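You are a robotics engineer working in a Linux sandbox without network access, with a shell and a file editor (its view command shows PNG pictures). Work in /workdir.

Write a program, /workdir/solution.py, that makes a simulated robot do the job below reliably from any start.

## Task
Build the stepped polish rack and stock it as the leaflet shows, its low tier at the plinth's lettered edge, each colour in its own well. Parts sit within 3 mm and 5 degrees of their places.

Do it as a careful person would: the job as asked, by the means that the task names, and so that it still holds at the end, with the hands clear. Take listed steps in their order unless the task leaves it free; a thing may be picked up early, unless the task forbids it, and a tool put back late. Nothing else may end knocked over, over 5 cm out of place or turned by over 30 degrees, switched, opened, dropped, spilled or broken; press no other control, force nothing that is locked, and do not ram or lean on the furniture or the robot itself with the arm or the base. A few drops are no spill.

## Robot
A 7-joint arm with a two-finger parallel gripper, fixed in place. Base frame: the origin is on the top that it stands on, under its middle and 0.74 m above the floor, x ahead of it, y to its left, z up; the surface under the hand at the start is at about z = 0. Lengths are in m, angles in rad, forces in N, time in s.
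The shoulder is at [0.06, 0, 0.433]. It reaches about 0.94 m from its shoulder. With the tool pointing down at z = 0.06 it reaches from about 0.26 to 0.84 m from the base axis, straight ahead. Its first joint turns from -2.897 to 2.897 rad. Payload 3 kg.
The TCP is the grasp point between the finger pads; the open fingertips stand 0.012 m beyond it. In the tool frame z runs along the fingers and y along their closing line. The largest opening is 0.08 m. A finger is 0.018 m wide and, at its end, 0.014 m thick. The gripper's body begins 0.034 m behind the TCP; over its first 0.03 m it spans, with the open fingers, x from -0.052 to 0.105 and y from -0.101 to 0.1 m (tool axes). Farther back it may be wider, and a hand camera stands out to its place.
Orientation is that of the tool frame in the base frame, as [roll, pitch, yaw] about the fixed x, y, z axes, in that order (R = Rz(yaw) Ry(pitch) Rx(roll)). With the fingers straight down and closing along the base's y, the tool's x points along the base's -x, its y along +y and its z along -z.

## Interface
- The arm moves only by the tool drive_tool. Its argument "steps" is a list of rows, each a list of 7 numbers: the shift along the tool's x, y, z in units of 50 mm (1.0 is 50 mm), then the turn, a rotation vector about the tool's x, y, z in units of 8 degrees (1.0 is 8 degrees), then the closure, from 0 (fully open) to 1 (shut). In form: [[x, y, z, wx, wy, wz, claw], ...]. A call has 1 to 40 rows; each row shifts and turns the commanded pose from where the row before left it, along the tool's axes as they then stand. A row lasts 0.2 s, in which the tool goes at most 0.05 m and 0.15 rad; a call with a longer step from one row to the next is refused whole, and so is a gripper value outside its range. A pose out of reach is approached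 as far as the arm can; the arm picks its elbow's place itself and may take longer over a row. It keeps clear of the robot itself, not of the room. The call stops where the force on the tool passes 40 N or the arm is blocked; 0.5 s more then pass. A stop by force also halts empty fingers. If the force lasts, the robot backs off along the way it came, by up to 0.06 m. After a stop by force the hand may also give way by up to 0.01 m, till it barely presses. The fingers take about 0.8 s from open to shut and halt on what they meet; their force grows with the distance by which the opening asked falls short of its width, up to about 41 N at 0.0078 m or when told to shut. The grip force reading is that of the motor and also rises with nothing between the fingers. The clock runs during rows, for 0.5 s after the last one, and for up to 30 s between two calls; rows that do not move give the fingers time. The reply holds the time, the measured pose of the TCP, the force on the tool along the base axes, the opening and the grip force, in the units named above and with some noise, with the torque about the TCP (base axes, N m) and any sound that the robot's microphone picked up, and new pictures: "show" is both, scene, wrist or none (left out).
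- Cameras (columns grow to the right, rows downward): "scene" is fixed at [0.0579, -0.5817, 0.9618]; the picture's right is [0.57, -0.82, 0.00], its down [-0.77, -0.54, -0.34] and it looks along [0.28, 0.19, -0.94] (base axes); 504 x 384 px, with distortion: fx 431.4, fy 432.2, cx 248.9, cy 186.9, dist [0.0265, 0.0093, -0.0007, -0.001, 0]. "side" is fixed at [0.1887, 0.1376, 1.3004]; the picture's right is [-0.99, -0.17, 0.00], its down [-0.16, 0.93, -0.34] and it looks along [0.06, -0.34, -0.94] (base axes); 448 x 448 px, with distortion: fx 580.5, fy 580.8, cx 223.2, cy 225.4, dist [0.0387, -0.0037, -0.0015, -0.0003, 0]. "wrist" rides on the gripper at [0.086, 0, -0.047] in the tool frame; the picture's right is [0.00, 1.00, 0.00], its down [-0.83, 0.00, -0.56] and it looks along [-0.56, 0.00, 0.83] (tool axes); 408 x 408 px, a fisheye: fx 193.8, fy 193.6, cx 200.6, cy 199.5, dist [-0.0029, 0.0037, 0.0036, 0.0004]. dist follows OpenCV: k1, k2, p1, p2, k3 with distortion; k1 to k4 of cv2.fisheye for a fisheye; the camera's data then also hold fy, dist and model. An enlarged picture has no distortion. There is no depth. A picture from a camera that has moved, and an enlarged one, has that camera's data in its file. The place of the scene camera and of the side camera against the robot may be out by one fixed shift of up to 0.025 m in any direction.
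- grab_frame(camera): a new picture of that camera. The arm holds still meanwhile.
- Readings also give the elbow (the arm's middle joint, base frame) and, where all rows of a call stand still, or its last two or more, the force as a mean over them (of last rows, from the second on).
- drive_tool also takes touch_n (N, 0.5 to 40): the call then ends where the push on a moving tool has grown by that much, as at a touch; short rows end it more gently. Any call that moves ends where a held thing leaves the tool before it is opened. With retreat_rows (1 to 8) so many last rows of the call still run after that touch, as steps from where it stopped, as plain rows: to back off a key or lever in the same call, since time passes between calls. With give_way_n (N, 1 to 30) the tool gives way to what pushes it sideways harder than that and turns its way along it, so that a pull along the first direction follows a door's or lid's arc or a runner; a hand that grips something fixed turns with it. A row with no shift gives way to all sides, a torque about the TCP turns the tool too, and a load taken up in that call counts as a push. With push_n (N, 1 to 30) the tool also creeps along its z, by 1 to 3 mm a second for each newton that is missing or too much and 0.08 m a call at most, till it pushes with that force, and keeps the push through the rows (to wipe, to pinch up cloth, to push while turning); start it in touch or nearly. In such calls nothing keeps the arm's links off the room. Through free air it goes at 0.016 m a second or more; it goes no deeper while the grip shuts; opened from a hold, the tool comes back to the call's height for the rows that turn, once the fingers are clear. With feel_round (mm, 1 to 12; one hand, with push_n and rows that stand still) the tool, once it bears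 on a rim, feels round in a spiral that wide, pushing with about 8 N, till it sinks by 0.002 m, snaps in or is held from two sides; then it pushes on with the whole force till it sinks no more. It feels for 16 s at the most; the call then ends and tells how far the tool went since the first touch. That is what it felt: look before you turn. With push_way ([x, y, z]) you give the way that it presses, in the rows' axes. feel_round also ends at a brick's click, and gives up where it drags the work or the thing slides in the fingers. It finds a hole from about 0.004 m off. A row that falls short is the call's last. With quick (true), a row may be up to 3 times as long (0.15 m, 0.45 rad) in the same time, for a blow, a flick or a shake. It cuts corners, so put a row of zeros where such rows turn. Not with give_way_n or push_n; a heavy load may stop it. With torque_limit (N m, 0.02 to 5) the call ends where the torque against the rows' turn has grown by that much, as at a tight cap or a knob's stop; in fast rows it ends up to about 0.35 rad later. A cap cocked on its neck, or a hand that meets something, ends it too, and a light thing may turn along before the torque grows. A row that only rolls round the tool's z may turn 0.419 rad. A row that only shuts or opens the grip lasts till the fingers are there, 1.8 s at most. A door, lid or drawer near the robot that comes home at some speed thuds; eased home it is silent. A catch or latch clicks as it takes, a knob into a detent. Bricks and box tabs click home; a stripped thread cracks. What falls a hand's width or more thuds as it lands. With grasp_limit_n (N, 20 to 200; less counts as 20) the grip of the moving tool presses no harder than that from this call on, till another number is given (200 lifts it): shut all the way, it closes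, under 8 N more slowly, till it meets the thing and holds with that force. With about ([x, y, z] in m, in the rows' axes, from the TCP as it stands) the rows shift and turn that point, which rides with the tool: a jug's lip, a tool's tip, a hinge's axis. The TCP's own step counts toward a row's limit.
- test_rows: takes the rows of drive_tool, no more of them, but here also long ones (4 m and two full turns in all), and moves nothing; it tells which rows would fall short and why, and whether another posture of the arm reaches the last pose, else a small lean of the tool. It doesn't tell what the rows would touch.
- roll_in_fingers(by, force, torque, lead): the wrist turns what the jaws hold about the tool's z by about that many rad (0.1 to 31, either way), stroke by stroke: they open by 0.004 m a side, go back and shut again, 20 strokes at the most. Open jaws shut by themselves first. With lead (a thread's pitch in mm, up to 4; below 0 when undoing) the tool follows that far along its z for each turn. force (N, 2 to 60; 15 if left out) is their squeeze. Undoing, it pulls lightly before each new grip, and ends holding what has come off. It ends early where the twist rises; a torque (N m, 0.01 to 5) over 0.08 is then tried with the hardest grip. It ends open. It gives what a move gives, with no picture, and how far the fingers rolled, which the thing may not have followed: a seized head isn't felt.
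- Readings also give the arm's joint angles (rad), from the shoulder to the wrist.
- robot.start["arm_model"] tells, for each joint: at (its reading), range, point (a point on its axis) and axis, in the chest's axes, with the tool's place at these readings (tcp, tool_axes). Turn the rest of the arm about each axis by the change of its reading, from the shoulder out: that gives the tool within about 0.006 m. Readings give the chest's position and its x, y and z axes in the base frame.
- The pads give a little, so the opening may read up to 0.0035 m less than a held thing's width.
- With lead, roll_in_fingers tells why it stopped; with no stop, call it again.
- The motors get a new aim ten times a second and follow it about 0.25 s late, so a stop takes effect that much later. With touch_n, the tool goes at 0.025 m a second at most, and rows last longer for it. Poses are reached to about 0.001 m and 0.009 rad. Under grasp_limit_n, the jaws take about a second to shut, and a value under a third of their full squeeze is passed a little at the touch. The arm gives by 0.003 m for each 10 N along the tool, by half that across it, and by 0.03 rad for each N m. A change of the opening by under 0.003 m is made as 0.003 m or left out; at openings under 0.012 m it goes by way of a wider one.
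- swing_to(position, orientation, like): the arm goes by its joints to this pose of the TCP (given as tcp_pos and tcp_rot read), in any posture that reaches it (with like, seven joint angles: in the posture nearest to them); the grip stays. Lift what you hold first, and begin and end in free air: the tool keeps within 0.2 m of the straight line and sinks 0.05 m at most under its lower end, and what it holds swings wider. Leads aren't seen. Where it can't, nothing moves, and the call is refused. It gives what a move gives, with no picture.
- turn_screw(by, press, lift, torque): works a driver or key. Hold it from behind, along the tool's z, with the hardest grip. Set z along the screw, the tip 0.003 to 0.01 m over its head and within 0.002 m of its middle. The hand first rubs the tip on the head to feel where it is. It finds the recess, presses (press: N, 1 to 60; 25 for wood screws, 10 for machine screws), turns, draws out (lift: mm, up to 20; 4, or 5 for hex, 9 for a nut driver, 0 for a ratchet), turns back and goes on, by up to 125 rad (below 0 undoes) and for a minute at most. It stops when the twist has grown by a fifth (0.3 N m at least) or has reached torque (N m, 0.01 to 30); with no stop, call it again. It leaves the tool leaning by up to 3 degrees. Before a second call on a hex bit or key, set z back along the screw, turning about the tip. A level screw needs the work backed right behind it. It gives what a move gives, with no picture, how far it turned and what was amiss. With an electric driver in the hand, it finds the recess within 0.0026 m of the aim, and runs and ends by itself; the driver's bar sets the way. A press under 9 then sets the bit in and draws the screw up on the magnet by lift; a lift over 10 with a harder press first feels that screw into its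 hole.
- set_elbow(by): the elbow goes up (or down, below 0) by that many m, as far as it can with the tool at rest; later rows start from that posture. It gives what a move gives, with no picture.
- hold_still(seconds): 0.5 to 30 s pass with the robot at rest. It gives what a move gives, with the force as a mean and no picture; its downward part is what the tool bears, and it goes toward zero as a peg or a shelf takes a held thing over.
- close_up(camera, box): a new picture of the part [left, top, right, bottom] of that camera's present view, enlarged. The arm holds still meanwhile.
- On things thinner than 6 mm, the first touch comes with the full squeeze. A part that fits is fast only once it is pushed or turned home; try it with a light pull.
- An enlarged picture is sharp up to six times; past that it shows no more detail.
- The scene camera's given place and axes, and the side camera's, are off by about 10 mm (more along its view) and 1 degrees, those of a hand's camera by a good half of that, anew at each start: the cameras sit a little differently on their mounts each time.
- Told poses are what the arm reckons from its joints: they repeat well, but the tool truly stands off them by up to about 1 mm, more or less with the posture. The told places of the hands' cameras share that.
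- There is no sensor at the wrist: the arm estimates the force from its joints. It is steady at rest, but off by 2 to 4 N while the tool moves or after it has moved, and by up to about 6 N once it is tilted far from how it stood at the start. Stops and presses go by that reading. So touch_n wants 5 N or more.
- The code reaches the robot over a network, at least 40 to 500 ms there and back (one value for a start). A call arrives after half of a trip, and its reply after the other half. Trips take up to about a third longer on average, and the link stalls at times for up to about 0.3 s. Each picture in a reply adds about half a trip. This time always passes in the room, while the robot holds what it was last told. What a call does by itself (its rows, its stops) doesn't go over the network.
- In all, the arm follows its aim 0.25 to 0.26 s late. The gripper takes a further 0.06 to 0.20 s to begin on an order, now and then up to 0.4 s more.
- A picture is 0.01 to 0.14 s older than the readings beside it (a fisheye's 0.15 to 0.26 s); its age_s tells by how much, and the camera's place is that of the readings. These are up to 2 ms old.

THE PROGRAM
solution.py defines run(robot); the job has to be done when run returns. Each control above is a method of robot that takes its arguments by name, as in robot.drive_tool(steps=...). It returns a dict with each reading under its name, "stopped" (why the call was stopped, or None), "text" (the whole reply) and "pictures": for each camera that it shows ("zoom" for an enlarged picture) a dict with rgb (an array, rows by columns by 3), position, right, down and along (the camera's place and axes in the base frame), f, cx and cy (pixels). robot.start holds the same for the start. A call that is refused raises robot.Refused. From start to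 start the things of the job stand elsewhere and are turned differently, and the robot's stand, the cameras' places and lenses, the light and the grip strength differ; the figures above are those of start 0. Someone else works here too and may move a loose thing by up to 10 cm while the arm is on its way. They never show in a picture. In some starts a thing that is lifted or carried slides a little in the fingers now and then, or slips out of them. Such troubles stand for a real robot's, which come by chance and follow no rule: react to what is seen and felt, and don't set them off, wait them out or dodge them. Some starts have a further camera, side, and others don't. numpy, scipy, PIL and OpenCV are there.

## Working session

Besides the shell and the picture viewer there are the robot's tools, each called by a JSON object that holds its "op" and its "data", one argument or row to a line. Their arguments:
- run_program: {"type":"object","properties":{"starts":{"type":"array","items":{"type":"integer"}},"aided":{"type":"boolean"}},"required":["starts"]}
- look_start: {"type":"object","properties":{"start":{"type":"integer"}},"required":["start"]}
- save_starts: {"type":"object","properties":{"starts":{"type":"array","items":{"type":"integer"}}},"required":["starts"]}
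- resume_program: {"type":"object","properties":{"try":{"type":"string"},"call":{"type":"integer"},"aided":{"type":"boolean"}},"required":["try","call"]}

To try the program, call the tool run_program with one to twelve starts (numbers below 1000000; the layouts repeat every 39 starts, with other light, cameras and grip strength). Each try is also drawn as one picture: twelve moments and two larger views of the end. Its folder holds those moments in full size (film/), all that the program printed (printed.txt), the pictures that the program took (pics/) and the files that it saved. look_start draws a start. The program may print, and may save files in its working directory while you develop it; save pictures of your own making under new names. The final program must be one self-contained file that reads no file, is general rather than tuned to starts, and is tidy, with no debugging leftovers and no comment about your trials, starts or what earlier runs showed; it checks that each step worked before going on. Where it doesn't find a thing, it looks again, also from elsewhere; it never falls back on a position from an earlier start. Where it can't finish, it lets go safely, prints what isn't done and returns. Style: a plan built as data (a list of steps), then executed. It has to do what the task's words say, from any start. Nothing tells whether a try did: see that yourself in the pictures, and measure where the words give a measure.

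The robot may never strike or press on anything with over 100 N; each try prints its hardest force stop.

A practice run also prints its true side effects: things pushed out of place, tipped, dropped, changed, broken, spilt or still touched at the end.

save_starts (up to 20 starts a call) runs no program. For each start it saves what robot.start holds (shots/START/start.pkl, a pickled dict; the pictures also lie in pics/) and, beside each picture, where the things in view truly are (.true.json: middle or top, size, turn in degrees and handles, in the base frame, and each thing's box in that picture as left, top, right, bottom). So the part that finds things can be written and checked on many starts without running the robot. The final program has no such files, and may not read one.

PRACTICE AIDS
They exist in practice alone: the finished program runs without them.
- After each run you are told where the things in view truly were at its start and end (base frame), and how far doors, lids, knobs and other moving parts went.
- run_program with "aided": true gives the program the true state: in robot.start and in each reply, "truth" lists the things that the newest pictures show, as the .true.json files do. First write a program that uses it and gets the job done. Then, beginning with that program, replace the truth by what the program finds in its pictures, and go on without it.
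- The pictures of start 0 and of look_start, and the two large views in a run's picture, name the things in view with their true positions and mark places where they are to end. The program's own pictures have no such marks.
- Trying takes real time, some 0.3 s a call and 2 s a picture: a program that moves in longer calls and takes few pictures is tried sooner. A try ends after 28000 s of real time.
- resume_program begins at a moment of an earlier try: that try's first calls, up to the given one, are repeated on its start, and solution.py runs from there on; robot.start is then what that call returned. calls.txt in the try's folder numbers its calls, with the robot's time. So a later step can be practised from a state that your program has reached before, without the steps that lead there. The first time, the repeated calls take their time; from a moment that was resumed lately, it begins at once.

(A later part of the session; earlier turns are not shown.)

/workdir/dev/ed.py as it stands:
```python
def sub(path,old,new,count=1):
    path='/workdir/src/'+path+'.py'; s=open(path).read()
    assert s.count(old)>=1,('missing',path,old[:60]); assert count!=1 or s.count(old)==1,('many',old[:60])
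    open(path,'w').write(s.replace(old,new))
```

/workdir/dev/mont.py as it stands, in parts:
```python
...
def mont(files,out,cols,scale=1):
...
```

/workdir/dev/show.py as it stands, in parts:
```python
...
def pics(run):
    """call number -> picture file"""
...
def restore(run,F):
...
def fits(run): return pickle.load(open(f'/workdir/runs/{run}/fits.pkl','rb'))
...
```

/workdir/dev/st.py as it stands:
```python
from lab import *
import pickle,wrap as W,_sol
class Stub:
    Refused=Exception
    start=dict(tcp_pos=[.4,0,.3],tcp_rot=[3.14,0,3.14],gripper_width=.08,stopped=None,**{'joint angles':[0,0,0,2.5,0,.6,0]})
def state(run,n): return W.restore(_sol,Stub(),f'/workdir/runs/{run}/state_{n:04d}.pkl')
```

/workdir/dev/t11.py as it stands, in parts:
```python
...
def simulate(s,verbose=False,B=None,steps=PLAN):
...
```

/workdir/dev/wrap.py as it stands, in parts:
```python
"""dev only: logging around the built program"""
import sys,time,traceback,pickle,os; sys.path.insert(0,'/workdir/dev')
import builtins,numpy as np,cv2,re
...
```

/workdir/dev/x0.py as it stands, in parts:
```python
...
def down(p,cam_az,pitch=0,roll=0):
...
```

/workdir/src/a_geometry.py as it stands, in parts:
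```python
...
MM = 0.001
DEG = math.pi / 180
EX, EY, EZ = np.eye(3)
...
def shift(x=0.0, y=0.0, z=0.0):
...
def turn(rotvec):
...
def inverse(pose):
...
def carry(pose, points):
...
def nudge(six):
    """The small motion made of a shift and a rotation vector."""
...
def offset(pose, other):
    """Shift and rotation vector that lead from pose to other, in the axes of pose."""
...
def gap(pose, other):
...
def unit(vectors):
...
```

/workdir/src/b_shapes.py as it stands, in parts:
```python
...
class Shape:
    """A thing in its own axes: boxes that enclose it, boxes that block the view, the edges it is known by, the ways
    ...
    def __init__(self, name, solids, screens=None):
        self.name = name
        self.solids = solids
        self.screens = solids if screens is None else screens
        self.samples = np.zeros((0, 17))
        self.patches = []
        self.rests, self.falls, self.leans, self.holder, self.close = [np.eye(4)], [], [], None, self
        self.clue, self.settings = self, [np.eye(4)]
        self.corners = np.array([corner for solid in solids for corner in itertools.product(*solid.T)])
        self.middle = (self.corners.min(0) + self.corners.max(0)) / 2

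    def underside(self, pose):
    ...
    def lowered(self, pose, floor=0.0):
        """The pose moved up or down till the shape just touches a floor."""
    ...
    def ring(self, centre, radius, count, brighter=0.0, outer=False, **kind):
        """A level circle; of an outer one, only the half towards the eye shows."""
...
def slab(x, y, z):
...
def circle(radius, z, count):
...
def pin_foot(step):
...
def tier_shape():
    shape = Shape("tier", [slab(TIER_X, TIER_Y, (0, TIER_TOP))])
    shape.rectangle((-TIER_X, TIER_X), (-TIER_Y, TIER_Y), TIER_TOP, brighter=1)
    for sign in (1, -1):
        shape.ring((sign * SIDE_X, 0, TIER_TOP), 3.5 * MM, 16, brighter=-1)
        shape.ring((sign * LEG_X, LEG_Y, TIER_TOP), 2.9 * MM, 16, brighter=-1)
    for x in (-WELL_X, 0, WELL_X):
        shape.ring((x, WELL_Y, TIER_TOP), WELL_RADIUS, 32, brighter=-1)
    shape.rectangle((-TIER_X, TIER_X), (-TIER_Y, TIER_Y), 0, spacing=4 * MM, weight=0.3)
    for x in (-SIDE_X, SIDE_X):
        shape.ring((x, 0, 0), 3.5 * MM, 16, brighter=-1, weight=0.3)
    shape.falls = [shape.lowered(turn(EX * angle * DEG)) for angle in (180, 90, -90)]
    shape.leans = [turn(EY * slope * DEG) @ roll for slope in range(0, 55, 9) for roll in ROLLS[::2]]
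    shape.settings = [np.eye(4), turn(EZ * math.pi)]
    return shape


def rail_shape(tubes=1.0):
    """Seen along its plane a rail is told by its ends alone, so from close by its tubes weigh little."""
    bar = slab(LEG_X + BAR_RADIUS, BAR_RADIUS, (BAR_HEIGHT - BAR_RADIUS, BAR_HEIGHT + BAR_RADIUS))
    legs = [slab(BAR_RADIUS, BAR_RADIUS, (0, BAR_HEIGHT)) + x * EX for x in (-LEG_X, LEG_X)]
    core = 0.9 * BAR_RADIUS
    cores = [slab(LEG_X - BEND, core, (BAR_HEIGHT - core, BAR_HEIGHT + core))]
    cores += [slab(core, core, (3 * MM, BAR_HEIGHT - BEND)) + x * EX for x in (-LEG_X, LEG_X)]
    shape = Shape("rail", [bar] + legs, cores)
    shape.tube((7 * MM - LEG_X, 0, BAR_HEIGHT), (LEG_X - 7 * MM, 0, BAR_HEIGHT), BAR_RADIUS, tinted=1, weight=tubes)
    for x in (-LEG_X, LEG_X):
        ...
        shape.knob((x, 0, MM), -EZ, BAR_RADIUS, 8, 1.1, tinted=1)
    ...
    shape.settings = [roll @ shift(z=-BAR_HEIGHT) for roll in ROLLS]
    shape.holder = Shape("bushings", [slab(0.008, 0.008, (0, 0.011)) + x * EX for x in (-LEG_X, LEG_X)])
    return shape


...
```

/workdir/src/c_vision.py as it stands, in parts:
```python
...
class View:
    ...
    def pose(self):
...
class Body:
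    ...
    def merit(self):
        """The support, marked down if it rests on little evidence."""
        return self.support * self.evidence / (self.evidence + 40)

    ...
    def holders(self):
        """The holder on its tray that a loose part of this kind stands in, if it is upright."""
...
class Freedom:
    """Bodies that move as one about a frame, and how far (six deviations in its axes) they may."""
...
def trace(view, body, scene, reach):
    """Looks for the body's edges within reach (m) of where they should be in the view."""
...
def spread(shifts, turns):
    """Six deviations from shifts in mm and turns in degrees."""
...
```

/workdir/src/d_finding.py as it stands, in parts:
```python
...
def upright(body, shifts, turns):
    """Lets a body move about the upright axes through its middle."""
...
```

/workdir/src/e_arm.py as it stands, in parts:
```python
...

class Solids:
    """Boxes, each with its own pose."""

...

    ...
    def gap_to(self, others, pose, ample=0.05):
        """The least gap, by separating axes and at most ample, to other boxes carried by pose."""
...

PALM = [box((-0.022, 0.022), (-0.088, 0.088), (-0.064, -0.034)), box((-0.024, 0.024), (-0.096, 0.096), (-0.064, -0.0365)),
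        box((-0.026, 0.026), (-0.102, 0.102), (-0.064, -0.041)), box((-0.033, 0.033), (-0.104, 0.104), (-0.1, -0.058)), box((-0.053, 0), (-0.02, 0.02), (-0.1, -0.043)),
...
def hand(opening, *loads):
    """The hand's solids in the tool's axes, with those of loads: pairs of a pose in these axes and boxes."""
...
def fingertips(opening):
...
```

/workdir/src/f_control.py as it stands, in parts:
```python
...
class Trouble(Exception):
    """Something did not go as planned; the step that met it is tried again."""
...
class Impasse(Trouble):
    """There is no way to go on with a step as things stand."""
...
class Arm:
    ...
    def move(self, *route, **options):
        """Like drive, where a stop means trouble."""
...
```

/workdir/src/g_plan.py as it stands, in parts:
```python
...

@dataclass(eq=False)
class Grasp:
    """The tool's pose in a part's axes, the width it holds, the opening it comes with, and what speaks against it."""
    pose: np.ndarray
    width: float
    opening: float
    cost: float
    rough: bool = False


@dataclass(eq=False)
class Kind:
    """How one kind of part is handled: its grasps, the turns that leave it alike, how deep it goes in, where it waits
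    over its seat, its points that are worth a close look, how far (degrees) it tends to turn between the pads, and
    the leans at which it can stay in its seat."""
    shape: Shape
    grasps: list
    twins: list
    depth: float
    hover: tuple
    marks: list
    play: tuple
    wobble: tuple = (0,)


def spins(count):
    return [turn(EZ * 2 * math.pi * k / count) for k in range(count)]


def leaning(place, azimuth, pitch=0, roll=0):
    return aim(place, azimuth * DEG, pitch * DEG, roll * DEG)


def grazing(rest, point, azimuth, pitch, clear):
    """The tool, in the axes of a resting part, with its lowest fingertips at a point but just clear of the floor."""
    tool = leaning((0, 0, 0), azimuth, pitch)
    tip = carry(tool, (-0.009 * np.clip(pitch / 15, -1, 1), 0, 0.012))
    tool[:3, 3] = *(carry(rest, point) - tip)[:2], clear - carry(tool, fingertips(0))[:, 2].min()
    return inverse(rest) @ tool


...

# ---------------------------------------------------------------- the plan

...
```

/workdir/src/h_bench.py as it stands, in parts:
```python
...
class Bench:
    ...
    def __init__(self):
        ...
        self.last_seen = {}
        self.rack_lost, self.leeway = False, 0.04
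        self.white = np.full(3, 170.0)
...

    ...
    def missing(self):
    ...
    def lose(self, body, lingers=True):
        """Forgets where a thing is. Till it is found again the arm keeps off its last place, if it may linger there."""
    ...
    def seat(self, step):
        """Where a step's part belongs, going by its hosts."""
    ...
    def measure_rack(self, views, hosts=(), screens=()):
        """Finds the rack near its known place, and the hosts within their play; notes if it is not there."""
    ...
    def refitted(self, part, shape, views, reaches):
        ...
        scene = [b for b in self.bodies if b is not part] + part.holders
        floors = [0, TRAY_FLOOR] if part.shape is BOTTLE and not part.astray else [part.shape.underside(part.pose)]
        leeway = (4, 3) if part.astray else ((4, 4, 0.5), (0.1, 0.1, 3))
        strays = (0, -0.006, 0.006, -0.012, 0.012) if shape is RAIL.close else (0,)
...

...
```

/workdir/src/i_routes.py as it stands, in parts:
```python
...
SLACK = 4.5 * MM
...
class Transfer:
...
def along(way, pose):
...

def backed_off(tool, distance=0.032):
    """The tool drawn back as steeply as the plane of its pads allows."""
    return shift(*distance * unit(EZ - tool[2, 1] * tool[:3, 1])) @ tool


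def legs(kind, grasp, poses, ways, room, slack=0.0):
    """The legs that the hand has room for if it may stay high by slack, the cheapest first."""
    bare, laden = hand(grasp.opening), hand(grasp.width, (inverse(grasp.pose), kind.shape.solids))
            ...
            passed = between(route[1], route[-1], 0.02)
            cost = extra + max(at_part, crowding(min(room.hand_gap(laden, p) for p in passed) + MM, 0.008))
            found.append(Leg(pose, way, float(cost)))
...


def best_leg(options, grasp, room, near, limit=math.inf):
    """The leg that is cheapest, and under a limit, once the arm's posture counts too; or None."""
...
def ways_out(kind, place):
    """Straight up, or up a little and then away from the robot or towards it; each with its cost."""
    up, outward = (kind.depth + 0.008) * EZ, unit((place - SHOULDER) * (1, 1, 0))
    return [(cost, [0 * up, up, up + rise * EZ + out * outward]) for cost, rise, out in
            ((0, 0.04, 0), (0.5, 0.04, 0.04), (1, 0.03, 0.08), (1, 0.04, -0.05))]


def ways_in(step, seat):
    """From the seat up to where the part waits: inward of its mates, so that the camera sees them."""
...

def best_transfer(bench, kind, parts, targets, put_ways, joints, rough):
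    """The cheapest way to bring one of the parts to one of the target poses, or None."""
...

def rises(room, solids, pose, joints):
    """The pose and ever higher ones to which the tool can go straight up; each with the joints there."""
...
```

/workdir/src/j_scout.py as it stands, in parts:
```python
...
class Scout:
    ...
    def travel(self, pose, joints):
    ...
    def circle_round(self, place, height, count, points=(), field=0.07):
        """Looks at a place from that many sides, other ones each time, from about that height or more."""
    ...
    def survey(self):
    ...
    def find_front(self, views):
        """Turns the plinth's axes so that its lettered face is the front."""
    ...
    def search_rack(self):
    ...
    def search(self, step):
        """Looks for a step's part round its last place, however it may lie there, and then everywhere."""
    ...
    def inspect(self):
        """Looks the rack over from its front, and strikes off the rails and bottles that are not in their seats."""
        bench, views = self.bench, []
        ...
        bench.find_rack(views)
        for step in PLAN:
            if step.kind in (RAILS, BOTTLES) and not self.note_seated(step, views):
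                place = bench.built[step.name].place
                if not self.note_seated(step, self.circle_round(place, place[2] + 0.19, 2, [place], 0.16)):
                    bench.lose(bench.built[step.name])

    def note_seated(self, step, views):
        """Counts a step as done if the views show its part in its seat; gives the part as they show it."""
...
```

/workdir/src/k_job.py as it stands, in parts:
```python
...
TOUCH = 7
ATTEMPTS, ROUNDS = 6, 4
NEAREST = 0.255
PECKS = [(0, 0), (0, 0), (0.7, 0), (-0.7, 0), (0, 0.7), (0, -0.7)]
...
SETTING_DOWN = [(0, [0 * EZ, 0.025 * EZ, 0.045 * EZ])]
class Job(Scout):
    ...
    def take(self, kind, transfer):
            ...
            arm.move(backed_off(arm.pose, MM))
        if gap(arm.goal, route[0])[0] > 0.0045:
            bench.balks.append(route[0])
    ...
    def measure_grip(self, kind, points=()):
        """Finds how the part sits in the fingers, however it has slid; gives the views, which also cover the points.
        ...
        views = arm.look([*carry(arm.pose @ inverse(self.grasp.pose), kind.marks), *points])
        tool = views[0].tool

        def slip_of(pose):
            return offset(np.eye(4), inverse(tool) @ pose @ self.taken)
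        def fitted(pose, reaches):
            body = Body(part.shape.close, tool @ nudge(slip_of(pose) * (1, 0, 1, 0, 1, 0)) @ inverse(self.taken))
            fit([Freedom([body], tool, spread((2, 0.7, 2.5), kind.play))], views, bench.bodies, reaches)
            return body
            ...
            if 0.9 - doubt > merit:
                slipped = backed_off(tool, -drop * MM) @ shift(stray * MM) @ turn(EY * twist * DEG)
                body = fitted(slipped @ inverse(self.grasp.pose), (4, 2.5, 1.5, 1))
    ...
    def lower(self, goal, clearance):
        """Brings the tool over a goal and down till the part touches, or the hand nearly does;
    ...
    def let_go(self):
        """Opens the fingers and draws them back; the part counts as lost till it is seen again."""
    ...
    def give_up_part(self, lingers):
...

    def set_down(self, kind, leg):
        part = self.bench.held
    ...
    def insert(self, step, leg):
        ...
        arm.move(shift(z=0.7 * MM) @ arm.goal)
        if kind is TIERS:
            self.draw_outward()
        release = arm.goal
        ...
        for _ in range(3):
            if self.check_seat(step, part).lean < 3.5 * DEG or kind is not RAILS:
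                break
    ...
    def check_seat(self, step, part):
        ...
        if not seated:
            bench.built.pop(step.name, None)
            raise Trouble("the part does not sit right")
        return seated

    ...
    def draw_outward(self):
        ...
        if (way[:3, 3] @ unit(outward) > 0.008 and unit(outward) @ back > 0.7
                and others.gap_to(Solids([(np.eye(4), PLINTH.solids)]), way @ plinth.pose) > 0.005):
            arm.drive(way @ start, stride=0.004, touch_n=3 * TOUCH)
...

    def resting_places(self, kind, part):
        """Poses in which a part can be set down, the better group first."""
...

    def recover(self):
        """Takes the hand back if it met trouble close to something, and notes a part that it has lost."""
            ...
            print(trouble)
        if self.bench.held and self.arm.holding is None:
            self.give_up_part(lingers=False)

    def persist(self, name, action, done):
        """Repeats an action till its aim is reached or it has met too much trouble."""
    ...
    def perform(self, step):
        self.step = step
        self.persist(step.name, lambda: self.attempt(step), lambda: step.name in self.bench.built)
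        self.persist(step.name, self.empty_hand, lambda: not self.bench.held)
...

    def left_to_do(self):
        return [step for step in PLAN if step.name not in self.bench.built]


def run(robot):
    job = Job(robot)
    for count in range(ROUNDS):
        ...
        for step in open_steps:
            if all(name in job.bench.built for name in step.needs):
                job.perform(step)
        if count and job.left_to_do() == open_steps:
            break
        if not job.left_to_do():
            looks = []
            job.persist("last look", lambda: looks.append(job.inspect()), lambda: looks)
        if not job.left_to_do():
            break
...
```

```bash
cd /workdir; cp -r src dev/src_022; cat > /tmp/e1.py <<'E'
import sys; sys.path.insert(0,'/workdir/dev')
from ed import sub
import re
s=open('/workdir/src/g_plan.py').read()
head=s[:s.index('@dataclass(eq=False)\nclass Grasp')]; tail=s[s.index('# ---------------------------------------------------------------- the plan'):]
new='''@dataclass(eq=False)
class Grasp:
    """The tool's pose in a part's axes, the width it holds, the opening it comes with, what speaks against it, whether
    it is too rough to fit the part with, how far short it may be taken, and whether the part may roll in it."""
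    pose: np.ndarray
    width: float
    opening: float
    cost: float
    rough: bool = False
    spare: float = 4.5 * MM
    rolls: bool = False


@dataclass(eq=False)
class Pinch:
    """Points by which a part can be pinched however it lies: the direction across the part there (along it if it is
    round), its width, and how far past such a point the fingertips should reach and have to."""
    points: list
    axis: np.ndarray
    width: float
    bites: tuple
    round: bool = False


@dataclass(eq=False)
class Kind:
    """How one kind of part is handled: its usual grasps, its pinches, the turns that leave it alike, the ways to set it
    down in groups that are each a move further from being fitted, how deep it goes in, where it waits over its seat,
    its points that are worth a close look, how far (degrees) it tends to turn between the pads, and the leans at which
    it can stay in its seat."""
    shape: Shape
    grasps: list
    pinches: list
    twins: list
    stances: list
    depth: float
    hover: tuple
    marks: list
    play: tuple
    wobble: tuple = (0,)


def spins(count, *rests):
    return [turn(EZ * 2 * math.pi * k / count) @ rest for k in range(count) for rest in rests or [np.eye(4)]]


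def leaning(place, azimuth, pitch=0, roll=0):
    return aim(place, azimuth * DEG, pitch * DEG, roll * DEG)


def biting(point, closing, pitch, bite):
    """The tool that closes along a direction and comes down on a point, with its lowest fingertips that far past it."""
    up = unit(EZ - closing[2] * closing)
    tool = np.eye(4)
    tool[:3, :3] = np.c_[np.cross(up, closing), closing, -up] @ turn(EY * pitch * DEG)[:3, :3]
    tip = carry(tool, (-0.009 * np.clip(pitch / 15, -1, 1), 0, 0.012))
    return shift(*point - tip + (tip @ up - (carry(tool, fingertips(0)) @ up).min() - bite) * up) @ tool


def improvised(kind, pose):
    """Grasps made up for a part as it lies."""
    own, floor = Solids([(pose, kind.shape.solids)]), kind.shape.underside(pose) - 0.3 * MM
    for pinch in kind.pinches:
        axis, opening, (ample, least) = pose[:3, :3] @ pinch.axis, min(pinch.width + 0.011, WIDEST), np.array(pinch.bites) * MM
        closings = [turn(axis * roll * DEG)[:3, :3] @ unit(np.cross(EZ, axis)) for roll in (0, 12, -12, 24, -24)] if pinch.round else [axis]
        closings = [sign * c for c in closings for sign in (1, -1) if abs(axis[2] if pinch.round else c[2]) < 0.7]
        for point, closing, pitch in itertools.product(carry(pose, pinch.points), closings, (0, 14, -14, 29, -28, -33, 37, 45)):
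            lowest = carry(biting(point, closing, pitch, 0), fingertips(opening))[:, 2].min()
            deepest = min(ample, (lowest - floor) / math.sqrt(1 - closing[2] ** 2))
            for bite in np.arange(deepest, least, -max(1.5 * MM, (ample - least) / 3)):
                tool = biting(point, closing, pitch, bite)
                lever = np.linalg.norm((point - carry(pose, kind.shape.middle))[:2])
                cost = 9 + (pitch / 30) ** 2 + 8 * closing[2] ** 2 + 20 * lever + 4 * ((ample - bite) / (ample - least)) ** 2
                if own.gap_to(hand(opening), tool) > 0.5 * MM:
                    yield Grasp(inverse(pose) @ tool, pinch.width, opening, cost, kind in (TIERS, BOTTLES), bite - least, kind is RAILS)


def side_grasps():
    return [Grasp(leaning((0, 0.034, 0.088), azimuth, pitch), 2 * SIDE_HALF, 0.024, cost + (pitch / 25) ** 2)
            for azimuth, cost in ((-90, 0), (90, 1.5)) for pitch in (0, 10, -10, 20, -20, 30, -30)]


def tier_grasps():
    across = [Grasp(biting(x * MM * EX, closing, pitch, -MM), 2 * TIER_Y, 0.053, (x / 30) ** 2 + (pitch / 15) ** 2)
              for x in (0, 20, -20, 40, -40) for closing in (-EY, EY) for pitch in (0, 12, -12, 25)]
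    by_wells = [Grasp(leaning((0, WELL_Y, TIER_TOP - (8.5 - abs(pitch) / 8) * MM), azimuth, pitch) @ shift(z=-0.012),
                      0.067, 0.076, 4 + (pitch / 30) ** 2, abs(pitch) > 10)
                for azimuth in (-90, 90) for pitch in (0, 8, -8, -15, -20, -25, -30)]
    return across + by_wells


def rail_grasps():
    return [Grasp(leaning((x * MM, 0, BAR_HEIGHT), 0, pitch, roll) @ shift(z=-reach * MM), 2 * BAR_RADIUS, 0.014,
                  (x / 15) ** 2 + (pitch / 8) ** 2 + (roll / 6) ** 2 + reach / 8)
            for x in range(-30, 46, 15) for pitch in (0, 12, -12) for roll in (0, 5, -5, 10, -10) for reach in (0, 4, 7.5)]


def bottle_grasps():
    return [Grasp(leaning((0, 0, 0.057), 0, pitch), 2 * CAP_RADIUS, 0.025, (pitch / 30) ** 2, pitch < -12) for pitch in (0, 15, -10, 30, -25)]


SIDES = Kind(
    SIDE, side_grasps(),
    [Pinch([(0, y * MM, z * MM) for y, z in ((45, 90), (0, 55), (-55, 20), (10, 14), (60, 40))], EX, 2 * SIDE_HALF, (14, 0)),
     Pinch([(0, STEP_RUN, 0.086)], EY, STEP_RUN, (4.7, 0)),
     Pinch([(0, y, STEP_TOPS[1] / 2) for y in (0.014, -0.014)], EZ, STEP_TOPS[1], (4.7, 0)),
     Pinch([(0, -0.036, STEP_TOPS[0] / 2)], EZ, STEP_TOPS[0], (4.7, 0))],
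    spins(1), [spins(4), spins(12, *SIDE.falls)], SLOT_DEPTH, (0.03, 0, 0.025), [pin_foot(0), pin_foot(1)], (0.03, 2.5, 0.1))
TIERS = Kind(
    TIER, tier_grasps(),
    [Pinch([(x * MM, 0, TIER_TOP / 2) for x in (0, 35, -35, 60, -60, 85, -85)], EY, 2 * TIER_Y, (6.5, -3)),
     Pinch([(x * MM, y * MM, TIER_TOP / 2) for x in (23, -23, 80, -80) for y in (10, -10)], EZ, TIER_TOP, (12, -2))],
    spins(1), [spins(2), spins(4, turn(EY * math.pi / 2), turn(-EY * math.pi / 2)), spins(2, *TIER.falls)],
    PIN_HEIGHT, (0, -0.01, 0.04), [(x, 0, TIER_TOP) for x in (-0.075, 0.075)], (0.5, 2.5, 0.5))
RAILS = Kind(
    RAIL, rail_grasps(),
    [Pinch([(x * MM, 0, BAR_HEIGHT) for x in (0, 25, -25, 45, -45)], EX, 2 * BAR_RADIUS, (9, 1.2), True),
     Pinch([(x, 0, 0.022) for x in (-LEG_X, LEG_X)], EX, 2 * BAR_RADIUS, (7, 1.2))],
    spins(2), [spins(1), spins(12, *RAIL.falls)], LEG_DEPTH, (0, 0, 0.022), [(x, 0, 0.028) for x in (-LEG_X, LEG_X)], (1, 0.7, 0.3), (0, -5, 5))
BOTTLES = Kind(
    BOTTLE, bottle_grasps(),
    [Pinch([(0, 0, 0.052)], EZ, 2 * CAP_RADIUS, (12, 3), True), Pinch([(0, 0, 0.02)], EZ, 2 * BOTTLE_RADIUS, (10, 3), True)],
    spins(24), [spins(1), spins(12, BOTTLE.rests[1])], WELL_DEPTH, (0, 0, 0.025), [(0, 0, 0.03)], (0.3, 0.6, 0.3))


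'''
open('/workdir/src/g_plan.py','w').write(head+new+tail)

s=open('/workdir/src/i_routes.py').read()
old=s[s.index('def best_transfer'):s.index('def rises')]
sub('i_routes',old,'''def best_transfer(kind, rooms, targets, put_ways, joints, rough):
    """The cheapest way to bring one of the parts, each given with the room round it, to one of the targets; or None."""
    targets = [target @ twin for target in targets for twin in kind.twins]
    choices = [(grasp, part, kind.twins) for grasp in kind.grasps for part in rooms]
    choices += [(grasp, part, spins(1)) for part in rooms if part.astray or part.lean > 0.1 for grasp in improvised(kind, part.pose)]
    best, limit = None, math.inf
    for grasp, part, twins in sorted(choices, key=lambda choice: choice[0].cost):
        if grasp.cost < limit and (rough or not grasp.rough):
            room = rooms[part]
            takes = legs(kind, grasp, [part.pose @ twin for twin in twins], ways_out(kind, part.place), room, touch=3 * MM * part.astray)
            puts = legs(kind, grasp, targets, put_ways, room, SLACK * (kind is RAILS)) if takes else []
            take = best_leg(takes, grasp, room, joints, limit - grasp.cost - puts[0].cost) if puts else None
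            put = best_leg(puts, grasp, room, take.joints, limit - grasp.cost - take.cost) if take else None
            if put:
                best = Transfer(part, grasp, take, put)
                limit = best.cost - 0.1
    return best


def next_transfer(kind, rooms, stages, joints):
    """The transfer that brings a part to the earliest of the stages (targets, ways there), provided that it can be
    brought on from there to the first; or None."""
    for k, (targets, ways) in enumerate(stages):
        while transfer := best_transfer(kind, rooms, targets, ways, joints, rough=k > 0):
            moved = Body(kind.shape, transfer.put.pose, astray=True)
            if k == 0 or next_transfer(kind, {moved: rooms[transfer.part]}, stages[:k], transfer.put.joints):
                return transfer
            targets = [target for target in targets if not np.allclose(target[:3, 2:], moved.pose[:3, 2:])]
    return None


''')
sub('i_routes','''def legs(kind, grasp, poses, ways, room, slack=0.0):
    """The legs that the hand has room for if it may stay high by slack, the cheapest first."""''','''def legs(kind, grasp, poses, ways, room, slack=0.0, touch=0.0):
    """The legs that the hand has room for if it may stay high by slack, and the part seem to graze things by touch;
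    the cheapest first."""''')
sub('i_routes','for p in passed) + MM, 0.008))','for p in passed) + MM + touch, 0.008))')
sub('i_routes','''    """Straight up, or up a little and then away from the robot or towards it; each with its cost."""
    up, outward = (kind.depth + 0.008) * EZ, unit((place - SHOULDER) * (1, 1, 0))
    return [(cost, [0 * up, up, up + rise * EZ + out * outward]) for cost, rise, out in
            ((0, 0.04, 0), (0.5, 0.04, 0.04), (1, 0.03, 0.08), (1, 0.04, -0.05))]''','''    """Straight up, up a little and then away from the robot or towards it, or aslant; each with its cost."""
    up, outward = (kind.depth + 0.008) * EZ, unit((place - SHOULDER) * (1, 1, 0))
    return ([(cost, [0 * up, up, up + rise * EZ + out * outward]) for cost, rise, out in
             ((0, 0.04, 0), (0.5, 0.04, 0.04), (1, 0.03, 0.08), (1, 0.04, -0.05))]
            + [(12, [0 * up, aside, 2 * aside + 0.04 * EZ]) for aside in circle(0.02, 0.008, 8)])''')
sub('c_vision','''        """The support, marked down if it rests on little evidence."""
        return self.support * self.evidence / (self.evidence + 40)''','''        """How clearly the views speak for the body: its support above that of chance, weighed by the evidence."""
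        return (self.support - 0.3) * math.sqrt(self.evidence)''')
sub('b_shapes','''for slope in range(0, 55, 9) for roll in ROLLS[::2]]
    shape.settings = [np.eye(4), turn(EZ * math.pi)]''','''for slope in range(0, 55, 9) for roll in ROLLS[::2]]
    shape.settings = [np.eye(4), turn(EZ * math.pi)] + [shift(z=TIER_TOP) @ turn(axis * math.pi) for axis in (EX, EY)]''')
sub('h_bench','''        floors = [0, TRAY_FLOOR] if part.shape is BOTTLE and not part.astray else [part.shape.underside(part.pose)]
        leeway = (4, 3) if part.astray else ((4, 4, 0.5), (0.1, 0.1, 3))''','''        floors = [0, TRAY_FLOOR] if part.shape is BOTTLE and not part.views else [part.shape.underside(part.pose)]
        leeway = (4, 3) if part.views else ((4, 4, 0.5), (0.1, 0.1, 3))''')
E
python3 /tmp/e1.py; cat > dev/t47.py <<'E'
from show import *
import st
run='020_start24'; F=[f for f in fits(run) if f['views'][-1][0]>515]
print([(f['who'],[v[0] for v in f['views']]) for f in F if f['who']!='rummage' and f['who']!='refitted'][:8])
P=pics('020_start9'); 
ks=[k for k in sorted(P) if 215<k<245]; print(ks,[P[k].split('/')[-1] for k in ks])
mont([cv2.resize(cv2.imread(P[k]),(408,408)) for k in ks],'/workdir/view/a.png',4,1)
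E
rm -f view/a.png; OMP_NUM_THREADS=1 python3 dev/t47.py
```

```text
[('fitted', [543, 544, 545, 546]), ('fitted', [543, 544, 545, 546]), ('fit_rack', [543, 544, 545, 546]), ('measure_rack', [543, 544, 545, 546]), ('fitted', [551, 552, 553, 554]), ('fitted', [551, 552, 553, 554]), ('fit_rack', [551, 552, 553, 554]), ('measure_rack', [551, 552, 553, 554])]
[218, 221, 224, 228, 229, 230, 240, 241, 242, 243] ['246_wrist.png', '249_wrist.png', '252_wrist.png', '256_wrist.png', '257_zoom.png', '258_zoom.png', '269_wrist.png', '270_zoom.png', '271_zoom.png', '272_zoom.png']
```

View /workdir/view/a.png

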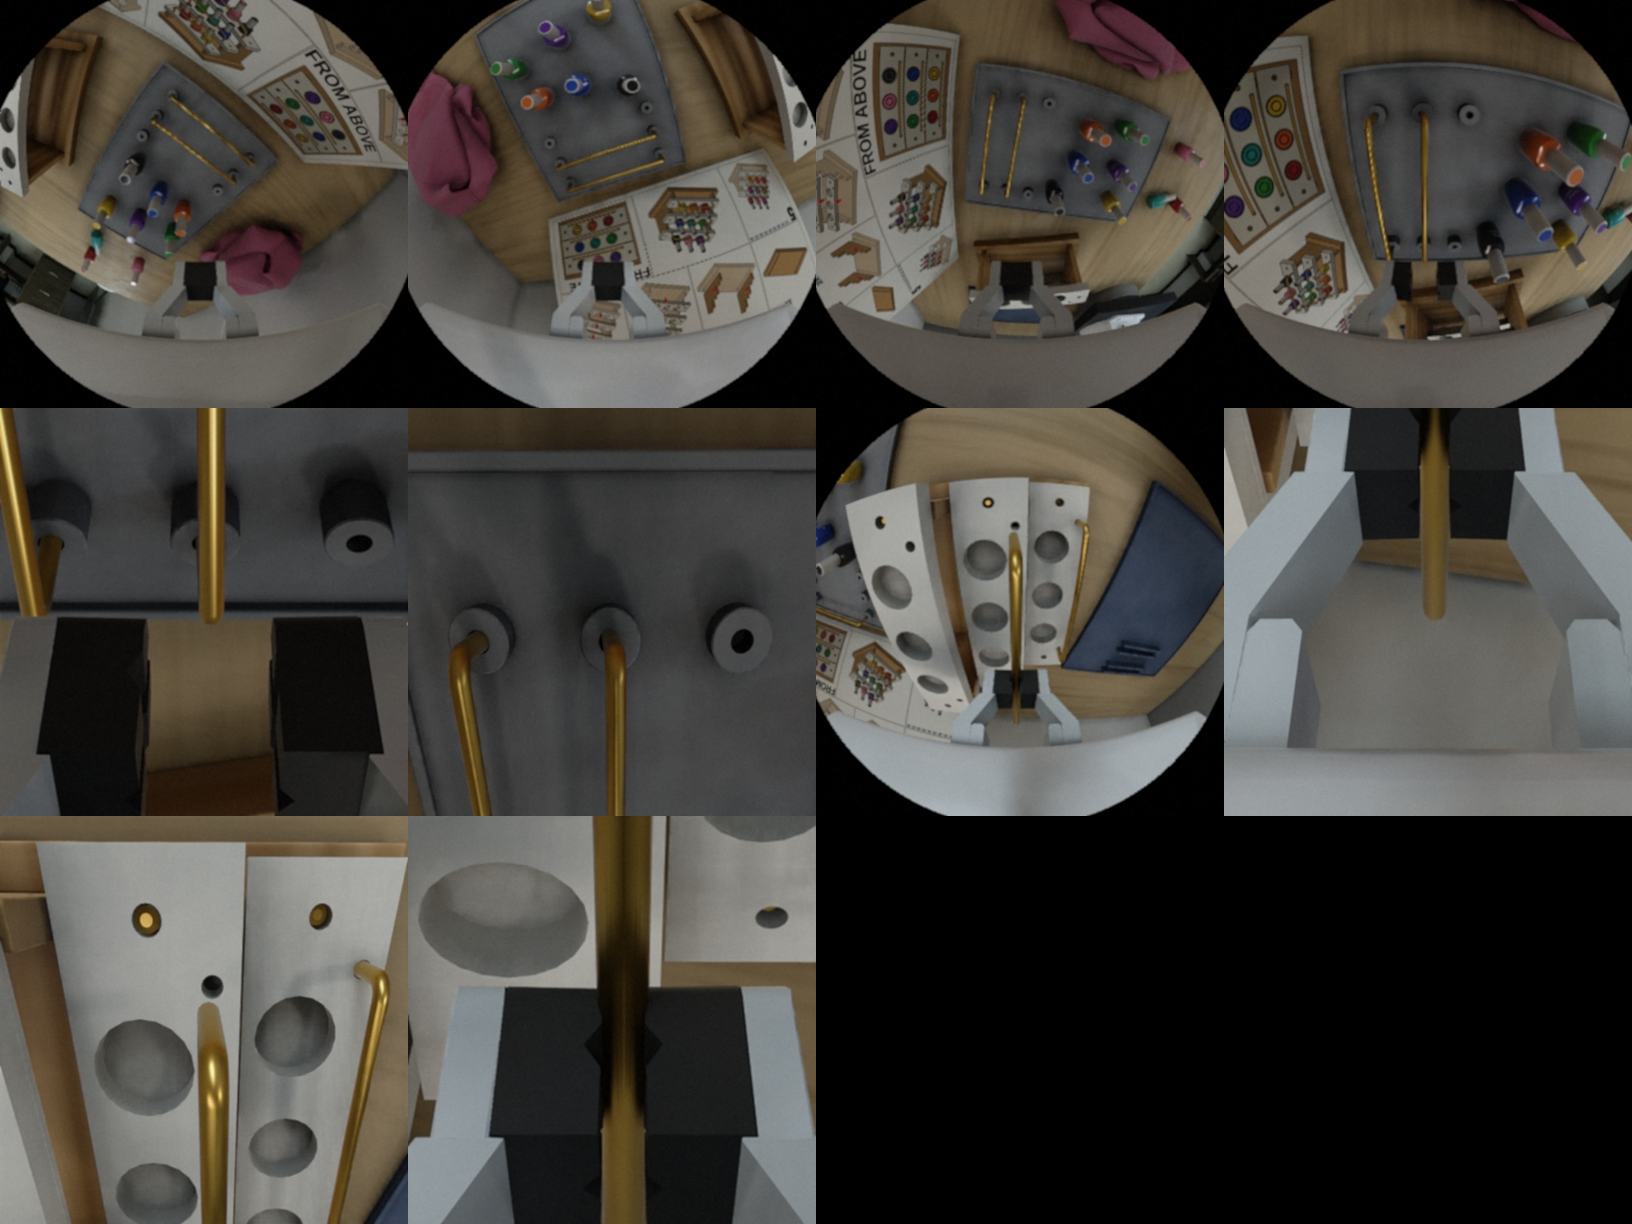

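```bash
cd /workdir; cat > dev/t47.py <<'E'
from show import *
import st
run='020_start9'; F=[f for f in fits(run) if f['views'][-1][0]==230][0]; V=restore(run,F)
job=st.state(run,215); B=job.bench
H=[b for b in B.fixtures if b.shape is RAIL.holder][0]; print(H.pose[:3,3])
for r,R in ((2.6,7.5),(2.75,7.75),(2.9,8),(3.05,8.25),(3.2,8.5)):
    sh=Shape('b',RAIL.holder.solids)
    for x in (-LEG_X,LEG_X): sh.ring((x,0,.011),r*MM,16,brighter=-1); sh.ring((x,0,.011),R*MM,24,weight=.3)
    b=Body(sh,H.pose.copy()); fit([upright(b,(2,2,3),(.05,.05,1))],V,B.bodies,(3,2,1.5,1,.7))
    e=[trace(v,b,B.bodies,MM) for v in V[1:]]; w=np.concatenate([x['weight'] for x in e]); m=np.concatenate([x['miss'] for x in e])
    print(r,R,offset(H.pose,b.pose)*1000,b.support,np.median(m[w>.5])*1000,np.median(m[w<.5])*1000)
E
OMP_NUM_THREADS=1 python3 dev/t47.py
```

```text
[ 0.38 -0.47  0.01]
2.6 7.5 [-0.53 -0.14  1.41  0.   -0.01  0.35] 0.8736951983298539 -0.2865525751240758 -0.1484564577514365
2.75 7.75 [-0.61 -0.23  1.58 -0.    0.   -0.12] 0.9373695198329853 -0.1130082806966126 0.04838903337586395
2.9 8 [-0.71 -0.3   1.48  0.    0.02 -1.02] 0.9039665970772444 -0.0014424205700830361 0.24409544493738658
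3.05 8.25 [-0.91 -0.39  1.23  0.01  0.02 -1.37] 0.7515657620041755 0.14271815015369332 0.4460249689435952
3.2 8.5 [-1.15 -0.57  1.18  0.    0.01  0.66] 0.5480167014613779 0.23662286616223277 0.543446208175714
```

```bash
cd /workdir; cat > /tmp/e2.py <<'E'
import sys; sys.path.insert(0,'/workdir/dev')
from ed import sub
sub('b_shapes','''    shape.holder = Shape("bushings", [slab(0.008, 0.008, (0, 0.011)) + x * EX for x in (-LEG_X, LEG_X)])
''','''    shape.holder = Shape("bushings", [slab(0.0075, 0.0075, (0, 0.012)) + x * EX for x in (-LEG_X, LEG_X)])
    for x in (-LEG_X, LEG_X):
        shape.holder.ring((x, 0, 0.0124), 2.9 * MM, 16, brighter=-1)
        shape.holder.ring((x, 0, 0.0124), 7.7 * MM, 24, weight=0.3)
''')
sub('g_plan','Pinch([(x, 0, 0.022) for x in (-LEG_X, LEG_X)]','Pinch([(x, 0, z) for x in (-LEG_X, LEG_X) for z in (0.0245, 0.0265)]')
sub('g_plan','''                if own.gap_to(hand(opening), tool) > 0.5 * MM:''','''                if all(own.gap_to(bare, backed_off(tool, distance)) > 0.5 * MM for distance in (0, 0.008)):''')
sub('g_plan','''        closings = [turn(axis * roll''','''        bare = hand(opening)
        closings = [turn(axis * roll''')
sub('i_routes','''def backed_off(tool, distance=0.032):
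    """The tool drawn back as steeply as the plane of its pads allows."""
    return shift(*distance * unit(EZ - tool[2, 1] * tool[:3, 1])) @ tool


''','')
sub('g_plan','''def biting(''','''def backed_off(tool, distance=0.032):
    """The tool drawn back as steeply as the plane of its pads allows, or along its fingers if these lean far."""
    up = unit(EZ - tool[2, 1] * tool[:3, 1])
    return shift(*distance * (up if -tool[:3, 2] @ up > math.cos(41 * DEG) else -tool[:3, 2])) @ tool


def biting(''')
s=open('/workdir/src/k_job.py').read()
sub('k_job','''        if gap(arm.goal, route[0])[0] > 0.0045:''','''        if gap(arm.goal, route[0])[0] > grasp.spare + 0.5 * MM:''')
sub('k_job','''        tool = views[0].tool

''','''        tool, rolls = views[0].tool, self.grasp.rolls

''')
sub('k_job','''            body = Body(part.shape.close, tool @ nudge(slip_of(pose) * (1, 0, 1, 0, 1, 0)) @ inverse(self.taken))
            fit([Freedom([body], tool, spread((2, 0.7, 2.5), kind.play))], views, bench.bodies, reaches)''','''            body = Body(part.shape if rolls else part.shape.close, tool @ nudge(slip_of(pose) * (1, 0, 1, rolls, 1, rolls)) @ inverse(self.taken))
            fit([Freedom([body], tool, spread((2, 0.7, 2.5), 3 if rolls else kind.play))], views, bench.bodies, reaches)''')
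sub('k_job','''                slipped = backed_off(tool, -drop * MM) @ shift(stray * MM) @ turn(EY * twist * DEG)''','''                slipped = shift(*drop * MM * downhill(tool)) @ tool @ shift(stray * MM) @ turn(EY * twist * DEG)''')
sub('g_plan','''def backed_off(tool, distance=0.032):
    """The tool drawn back as steeply as the plane of its pads allows, or along its fingers if these lean far."""
    up = unit(EZ - tool[2, 1] * tool[:3, 1])
    return shift(*distance * (up if -tool[:3, 2] @ up > math.cos(41 * DEG) else -tool[:3, 2])) @ tool
''','''def downhill(tool):
    """The steepest way down in the plane of the pads."""
    return unit(tool[2, 1] * tool[:3, 1] - EZ)


def backed_off(tool, distance=0.032):
    """The tool drawn back as steeply as its pads allow, or along its fingers if these lean far."""
    onward = downhill(tool) if tool[:3, 2] @ downhill(tool) > math.cos(41 * DEG) else tool[:3, 2]
    return shift(*-distance * onward) @ tool
''')
s=open('/workdir/src/k_job.py').read()
old=s[s.index('    def set_down'):s.index('        if kind is TIERS:\n            self.draw_outward')]
sub('k_job',old,'''    def peck(self, kind, mouths, locate):
        """Lowers the held part into the holes with these mouths; locate gives its pose there from fresh views."""
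        arm = self.arm
        for aside in PECKS:
            seat = locate(self.measure_grip(kind, mouths))
            if self.lower(seat @ shift(*np.array(aside) * MM) @ self.grasp.pose, kind.depth + 0.005) < kind.depth / 2:
                return arm.move(shift(z=0.7 * MM) @ arm.goal)
            arm.move(shift(z=0.006) @ arm.goal, stride=0.004)
        self.grasp.rough = True
        raise Trouble("the part does not go in")

    def set_down(self, kind, leg):
        bench, part = self.bench, self.bench.held
        resting = Body(part.shape, leg.pose, part.colour, astray=kind is not RAILS or leg.pose[2, 2] < 0.9)

        def locate(views):
            holder = resting.holders[0]
            fit([upright(holder, (1, 1, 0.3), (0.05, 0.05, 0.4))], views, [part], (2.5, 1.5, 1, 0.7))
            return holder.pose

        self.travel(along(leg.way, leg.pose @ self.grasp.pose)[-1], leg.joints)
        if resting.holders:
            self.peck(kind, carry(leg.pose, kind.marks) - 0.015 * EZ, locate)
        else:
            self.measure_grip(kind)
            self.lower(leg.pose @ self.grasp.pose, 0.012)
        self.let_go()
        bench.loose.append(resting)

    def insert(self, step, leg):
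        arm, bench, kind, part = self.arm, self.bench, step.kind, self.bench.held
        twin = inverse(bench.seat(step)) @ leg.pose

        def locate(views):
            bench.measure_rack(views, step.hosts, [part])
            if bench.rack_lost:
                raise Trouble("the rack is not where it was")
            return bench.seat(step) @ twin

        self.travel(along(leg.way, leg.pose @ self.grasp.pose)[-1], leg.joints)
        self.peck(kind, [carry(bench.built[host].pose, point) + kind.depth * EZ for host, point, _ in step.mates], locate)
''')
sub('k_job','''lean < 3.5 * DEG or kind is not RAILS:''','''lean < 3.5 * DEG or kind is not RAILS or self.grasp.rolls:''')
s=open('/workdir/src/k_job.py').read()
old=s[s.index('    def resting_places'):s.index('    def recover')]
sub('k_job',old,'''    def stages(self, step, part):
        """The poses that a step's part may be brought to, in groups with their ways there: its seat, then places to
        set it down. These are on the plinth for a side, and otherwise where other parts have been."""
        bench, kind, shape = self.bench, step.kind, step.kind.shape
        others = [b for b in bench.bodies + bench.fixtures if b is not part and b.shape is not shape.holder]
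        stages = [([bench.seat(step)], ways_in(step, bench.seat(step)))]
        for stances in kind.stances:
            spots = [b.pose for b in bench.vacated if b.shape is (RAIL if kind is RAILS and len(stages) == 1 else TIER)]
            if kind is SIDES:
                spots = [bench.built["plinth"].pose @ shift(x, 0, PLINTH_TOP) for x in (0, -0.02, 0.02)]
            poses = [spot @ shape.lowered(stance @ shift(*-shape.middle)) for spot in spots for stance in stances]
            things = Solids([(b.pose, b.shape.solids) for b in others])
            stages.append(([pose for pose in poses if things.gap_to(shape.body, shift(z=0.005) @ pose) > 0.003], SETTING_DOWN))
        return stages

    def go_on_with_held(self, step):
        """Fits the part that is still in the hand, or else sets it down."""
        kind, room = step.kind, self.bench.room()
        for poses, ways in self.stages(step, self.bench.held)[self.grasp.rough:]:
            options = legs(kind, self.grasp, [pose @ twin for pose in poses for twin in kind.twins], ways, room, SLACK)
            leg = best_leg(options, self.grasp, room, self.arm.joints)
            if leg:
                return self.set_down(kind, leg) if ways is SETTING_DOWN else self.insert(step, leg)
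        raise Impasse("there is no place for the part")

    def attempt(self, step):
        """Brings the step's part a stage further: into the rack, or to where it can be taken better."""
        bench, kind = self.bench, step.kind
        if not bench.built:
            self.find_front(self.survey())
        if bench.rack_lost:
            self.search_rack()
        if bench.held:
            return self.go_on_with_held(step)
        if step.sort in bench.missing():
            return self.search(step)
        if bench.shaken:
            return self.inspect()
        parts = [b for b in bench.loose if (b.shape, b.colour) == step.sort]
        parts = [b for b in parts if b.astray] or parts
        stages = self.stages(step, parts[0])
        transfer = next_transfer(kind, {part: bench.room(part) for part in parts}, stages, self.arm.joints)
        if not transfer:
            raise Impasse("there is no way to take the part")
        self.take(kind, transfer)
        if any(transfer.put.way is way for _, way in stages[0][1]):
            self.insert(step, transfer.put)
        else:
            self.set_down(kind, transfer.put)

''')
sub('b_shapes','''        self.screens = solids if screens is None else screens
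''','''        self.screens = solids if screens is None else screens
        self.body = Solids([(np.eye(4), solids)])
''')
s=open('/workdir/src/e_arm.py').read()
old=s[s.index('class Solids:'):s.index('PALM = [')]
sub('e_arm',old,'')
open('/workdir/src/a_geometry.py','a').write('\n\n'+old.rstrip()+'\n')
sub('k_job','Solids([(np.eye(4), PLINTH.solids)])','PLINTH.body')
sub('k_job','''        if self.bench.held and self.arm.holding is None:
            self.give_up_part(lingers=False)
''','''        if self.bench.held and self.arm.holding is None:
            self.give_up_part(lingers=False)
            self.bench.shaken = True
''')
sub('k_job','''            bench.built.pop(step.name, None)
''','''            bench.built.pop(step.name, None)
            bench.shaken = True
''')
sub('h_bench','self.rack_lost, self.leeway = False, 0.04','self.rack_lost, self.shaken, self.leeway = False, False, 0.04')
sub('k_job','''lambda: step.name in self.bench.built)''','''lambda: step not in self.ready())''')
sub('k_job','''    def left_to_do(self):
        return [step for step in PLAN if step.name not in self.bench.built]
''','''    def left_to_do(self):
        return [step for step in PLAN if step.name not in self.bench.built]

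    def ready(self):
        return [step for step in self.left_to_do() if all(name in self.bench.built for name in step.needs)]
''')
sub('k_job','''            if all(name in job.bench.built for name in step.needs):
                job.perform(step)''','''            job.perform(step)''')
sub('k_job','''        if not job.left_to_do():
            looks = []
            job.persist("last look", lambda: looks.append(job.inspect()), lambda: looks)
''','''        if not job.left_to_do():
            job.bench.shaken = True
            job.persist("last look", job.inspect, lambda: not job.bench.shaken)
''')
sub('k_job','ATTEMPTS, ROUNDS = 6, 4','ATTEMPTS, ROUNDS = 6, 6')
sub('j_scout','''        """Looks the rack over from its front, and strikes off the rails and bottles that are not in their seats."""''','''        """Looks the rack over from its front, and strikes off those of its uppermost parts that are not in their seats."""''')
sub('j_scout','''        for step in PLAN:
            if step.kind in (RAILS, BOTTLES) and not self.note_seated(step, views):
                place = bench.built[step.name].place
                if not self.note_seated(step, self.circle_round(place, place[2] + 0.19, 2, [place], 0.16)):
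                    bench.lose(bench.built[step.name])
''','''        done = [step for step in PLAN if step.name in bench.built]
        for step in done:
            if not any(step.name in other.hosts for other in done) and not self.note_seated(step, views):
                place = bench.built[step.name].place
                if not self.note_seated(step, self.circle_round(place, place[2] + 0.19, 2, [place], 0.16)):
                    bench.lose(bench.built[step.name])
        bench.shaken = False
''')
E
python3 /tmp/e2.py; grep -n "Solids" src/*.py | cut -c1-170
cat > dev/t48.py <<'E'
"""t48.py RUN:STATE ... : replan offline from a saved state"""
from t11 import *
import st
for a in sys.argv[1:]:
    run,n=a.split(':'); B=st.state(run,int(n)).bench
    step=[s for s in PLAN if s.name not in B.built][0]
    for b in B.loose:
        if b.astray and b.shape is TIER and b.pose[2,2]<0 and 'start24' not in run: b.pose=b.pose@TIER.settings[2]
    simulate(a,True,B,[step])
E
OMP_NUM_THREADS=1 python3 dev/t48.py 022_start35:51 022_start6:80 022_start1:164 022_start17:150 022_start14:201 022_start24:157
```

```text
src/a_geometry.py:85:class Solids:
src/b_shapes.py:14:        self.body = Solids([(np.eye(4), solids)])
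src/d_finding.py:128:    return np.mean(Solids([(b.pose, b.shape.solids) for b in others]).gap_to_balls(balls) < 0) > 0.5
src/e_arm.py:142:    return Solids([(np.eye(4), PALM + fingers(opening)), *loads])
src/e_arm.py:158:        self.things = Solids([(np.eye(4), STAND)] + [(b.pose, b.shape.solids) for b in bodies])
src/g_plan.py:77:    own, floor = Solids([(pose, kind.shape.solids)]), kind.shape.underside(pose) - 0.3 * MM
src/h_bench.py:193:        solids = Solids([(b.pose, b.shape.solids) for b in scene])
src/h_bench.py:200:            depth = min(shape.underside(body.pose), solids.gap_to(Solids([(np.eye(4), shape.screens)]), body.pose))
src/k_job.py:207:            things = Solids([(b.pose, b.shape.solids) for b in others])
022_start35:51 23s R:10.8+1.0+2.2/w50,105°/22,3/3p,7pp lef:11.5+3.0+1.1/w50,62°/3,45/19p,13
022_start6:80 11s R:10.0+0.6+3.4/w69,90°/11,2/7p,12ppppp rig:11.1+3.0+2.5/w50,61°/1,4/25p,17
022_start1:164 4s mid:4.1+1.1+0.5/w67,8°/28,11/8ppp,13pp
022_start17:150 0s mid:4.1+0.2+0.4/w67,8°/13,14/27,28
022_start14:201 1s low:0.0+0.3+0.5/w47,0°/28,17/35,27p
022_start24:157 1s low tier:FAIL
```

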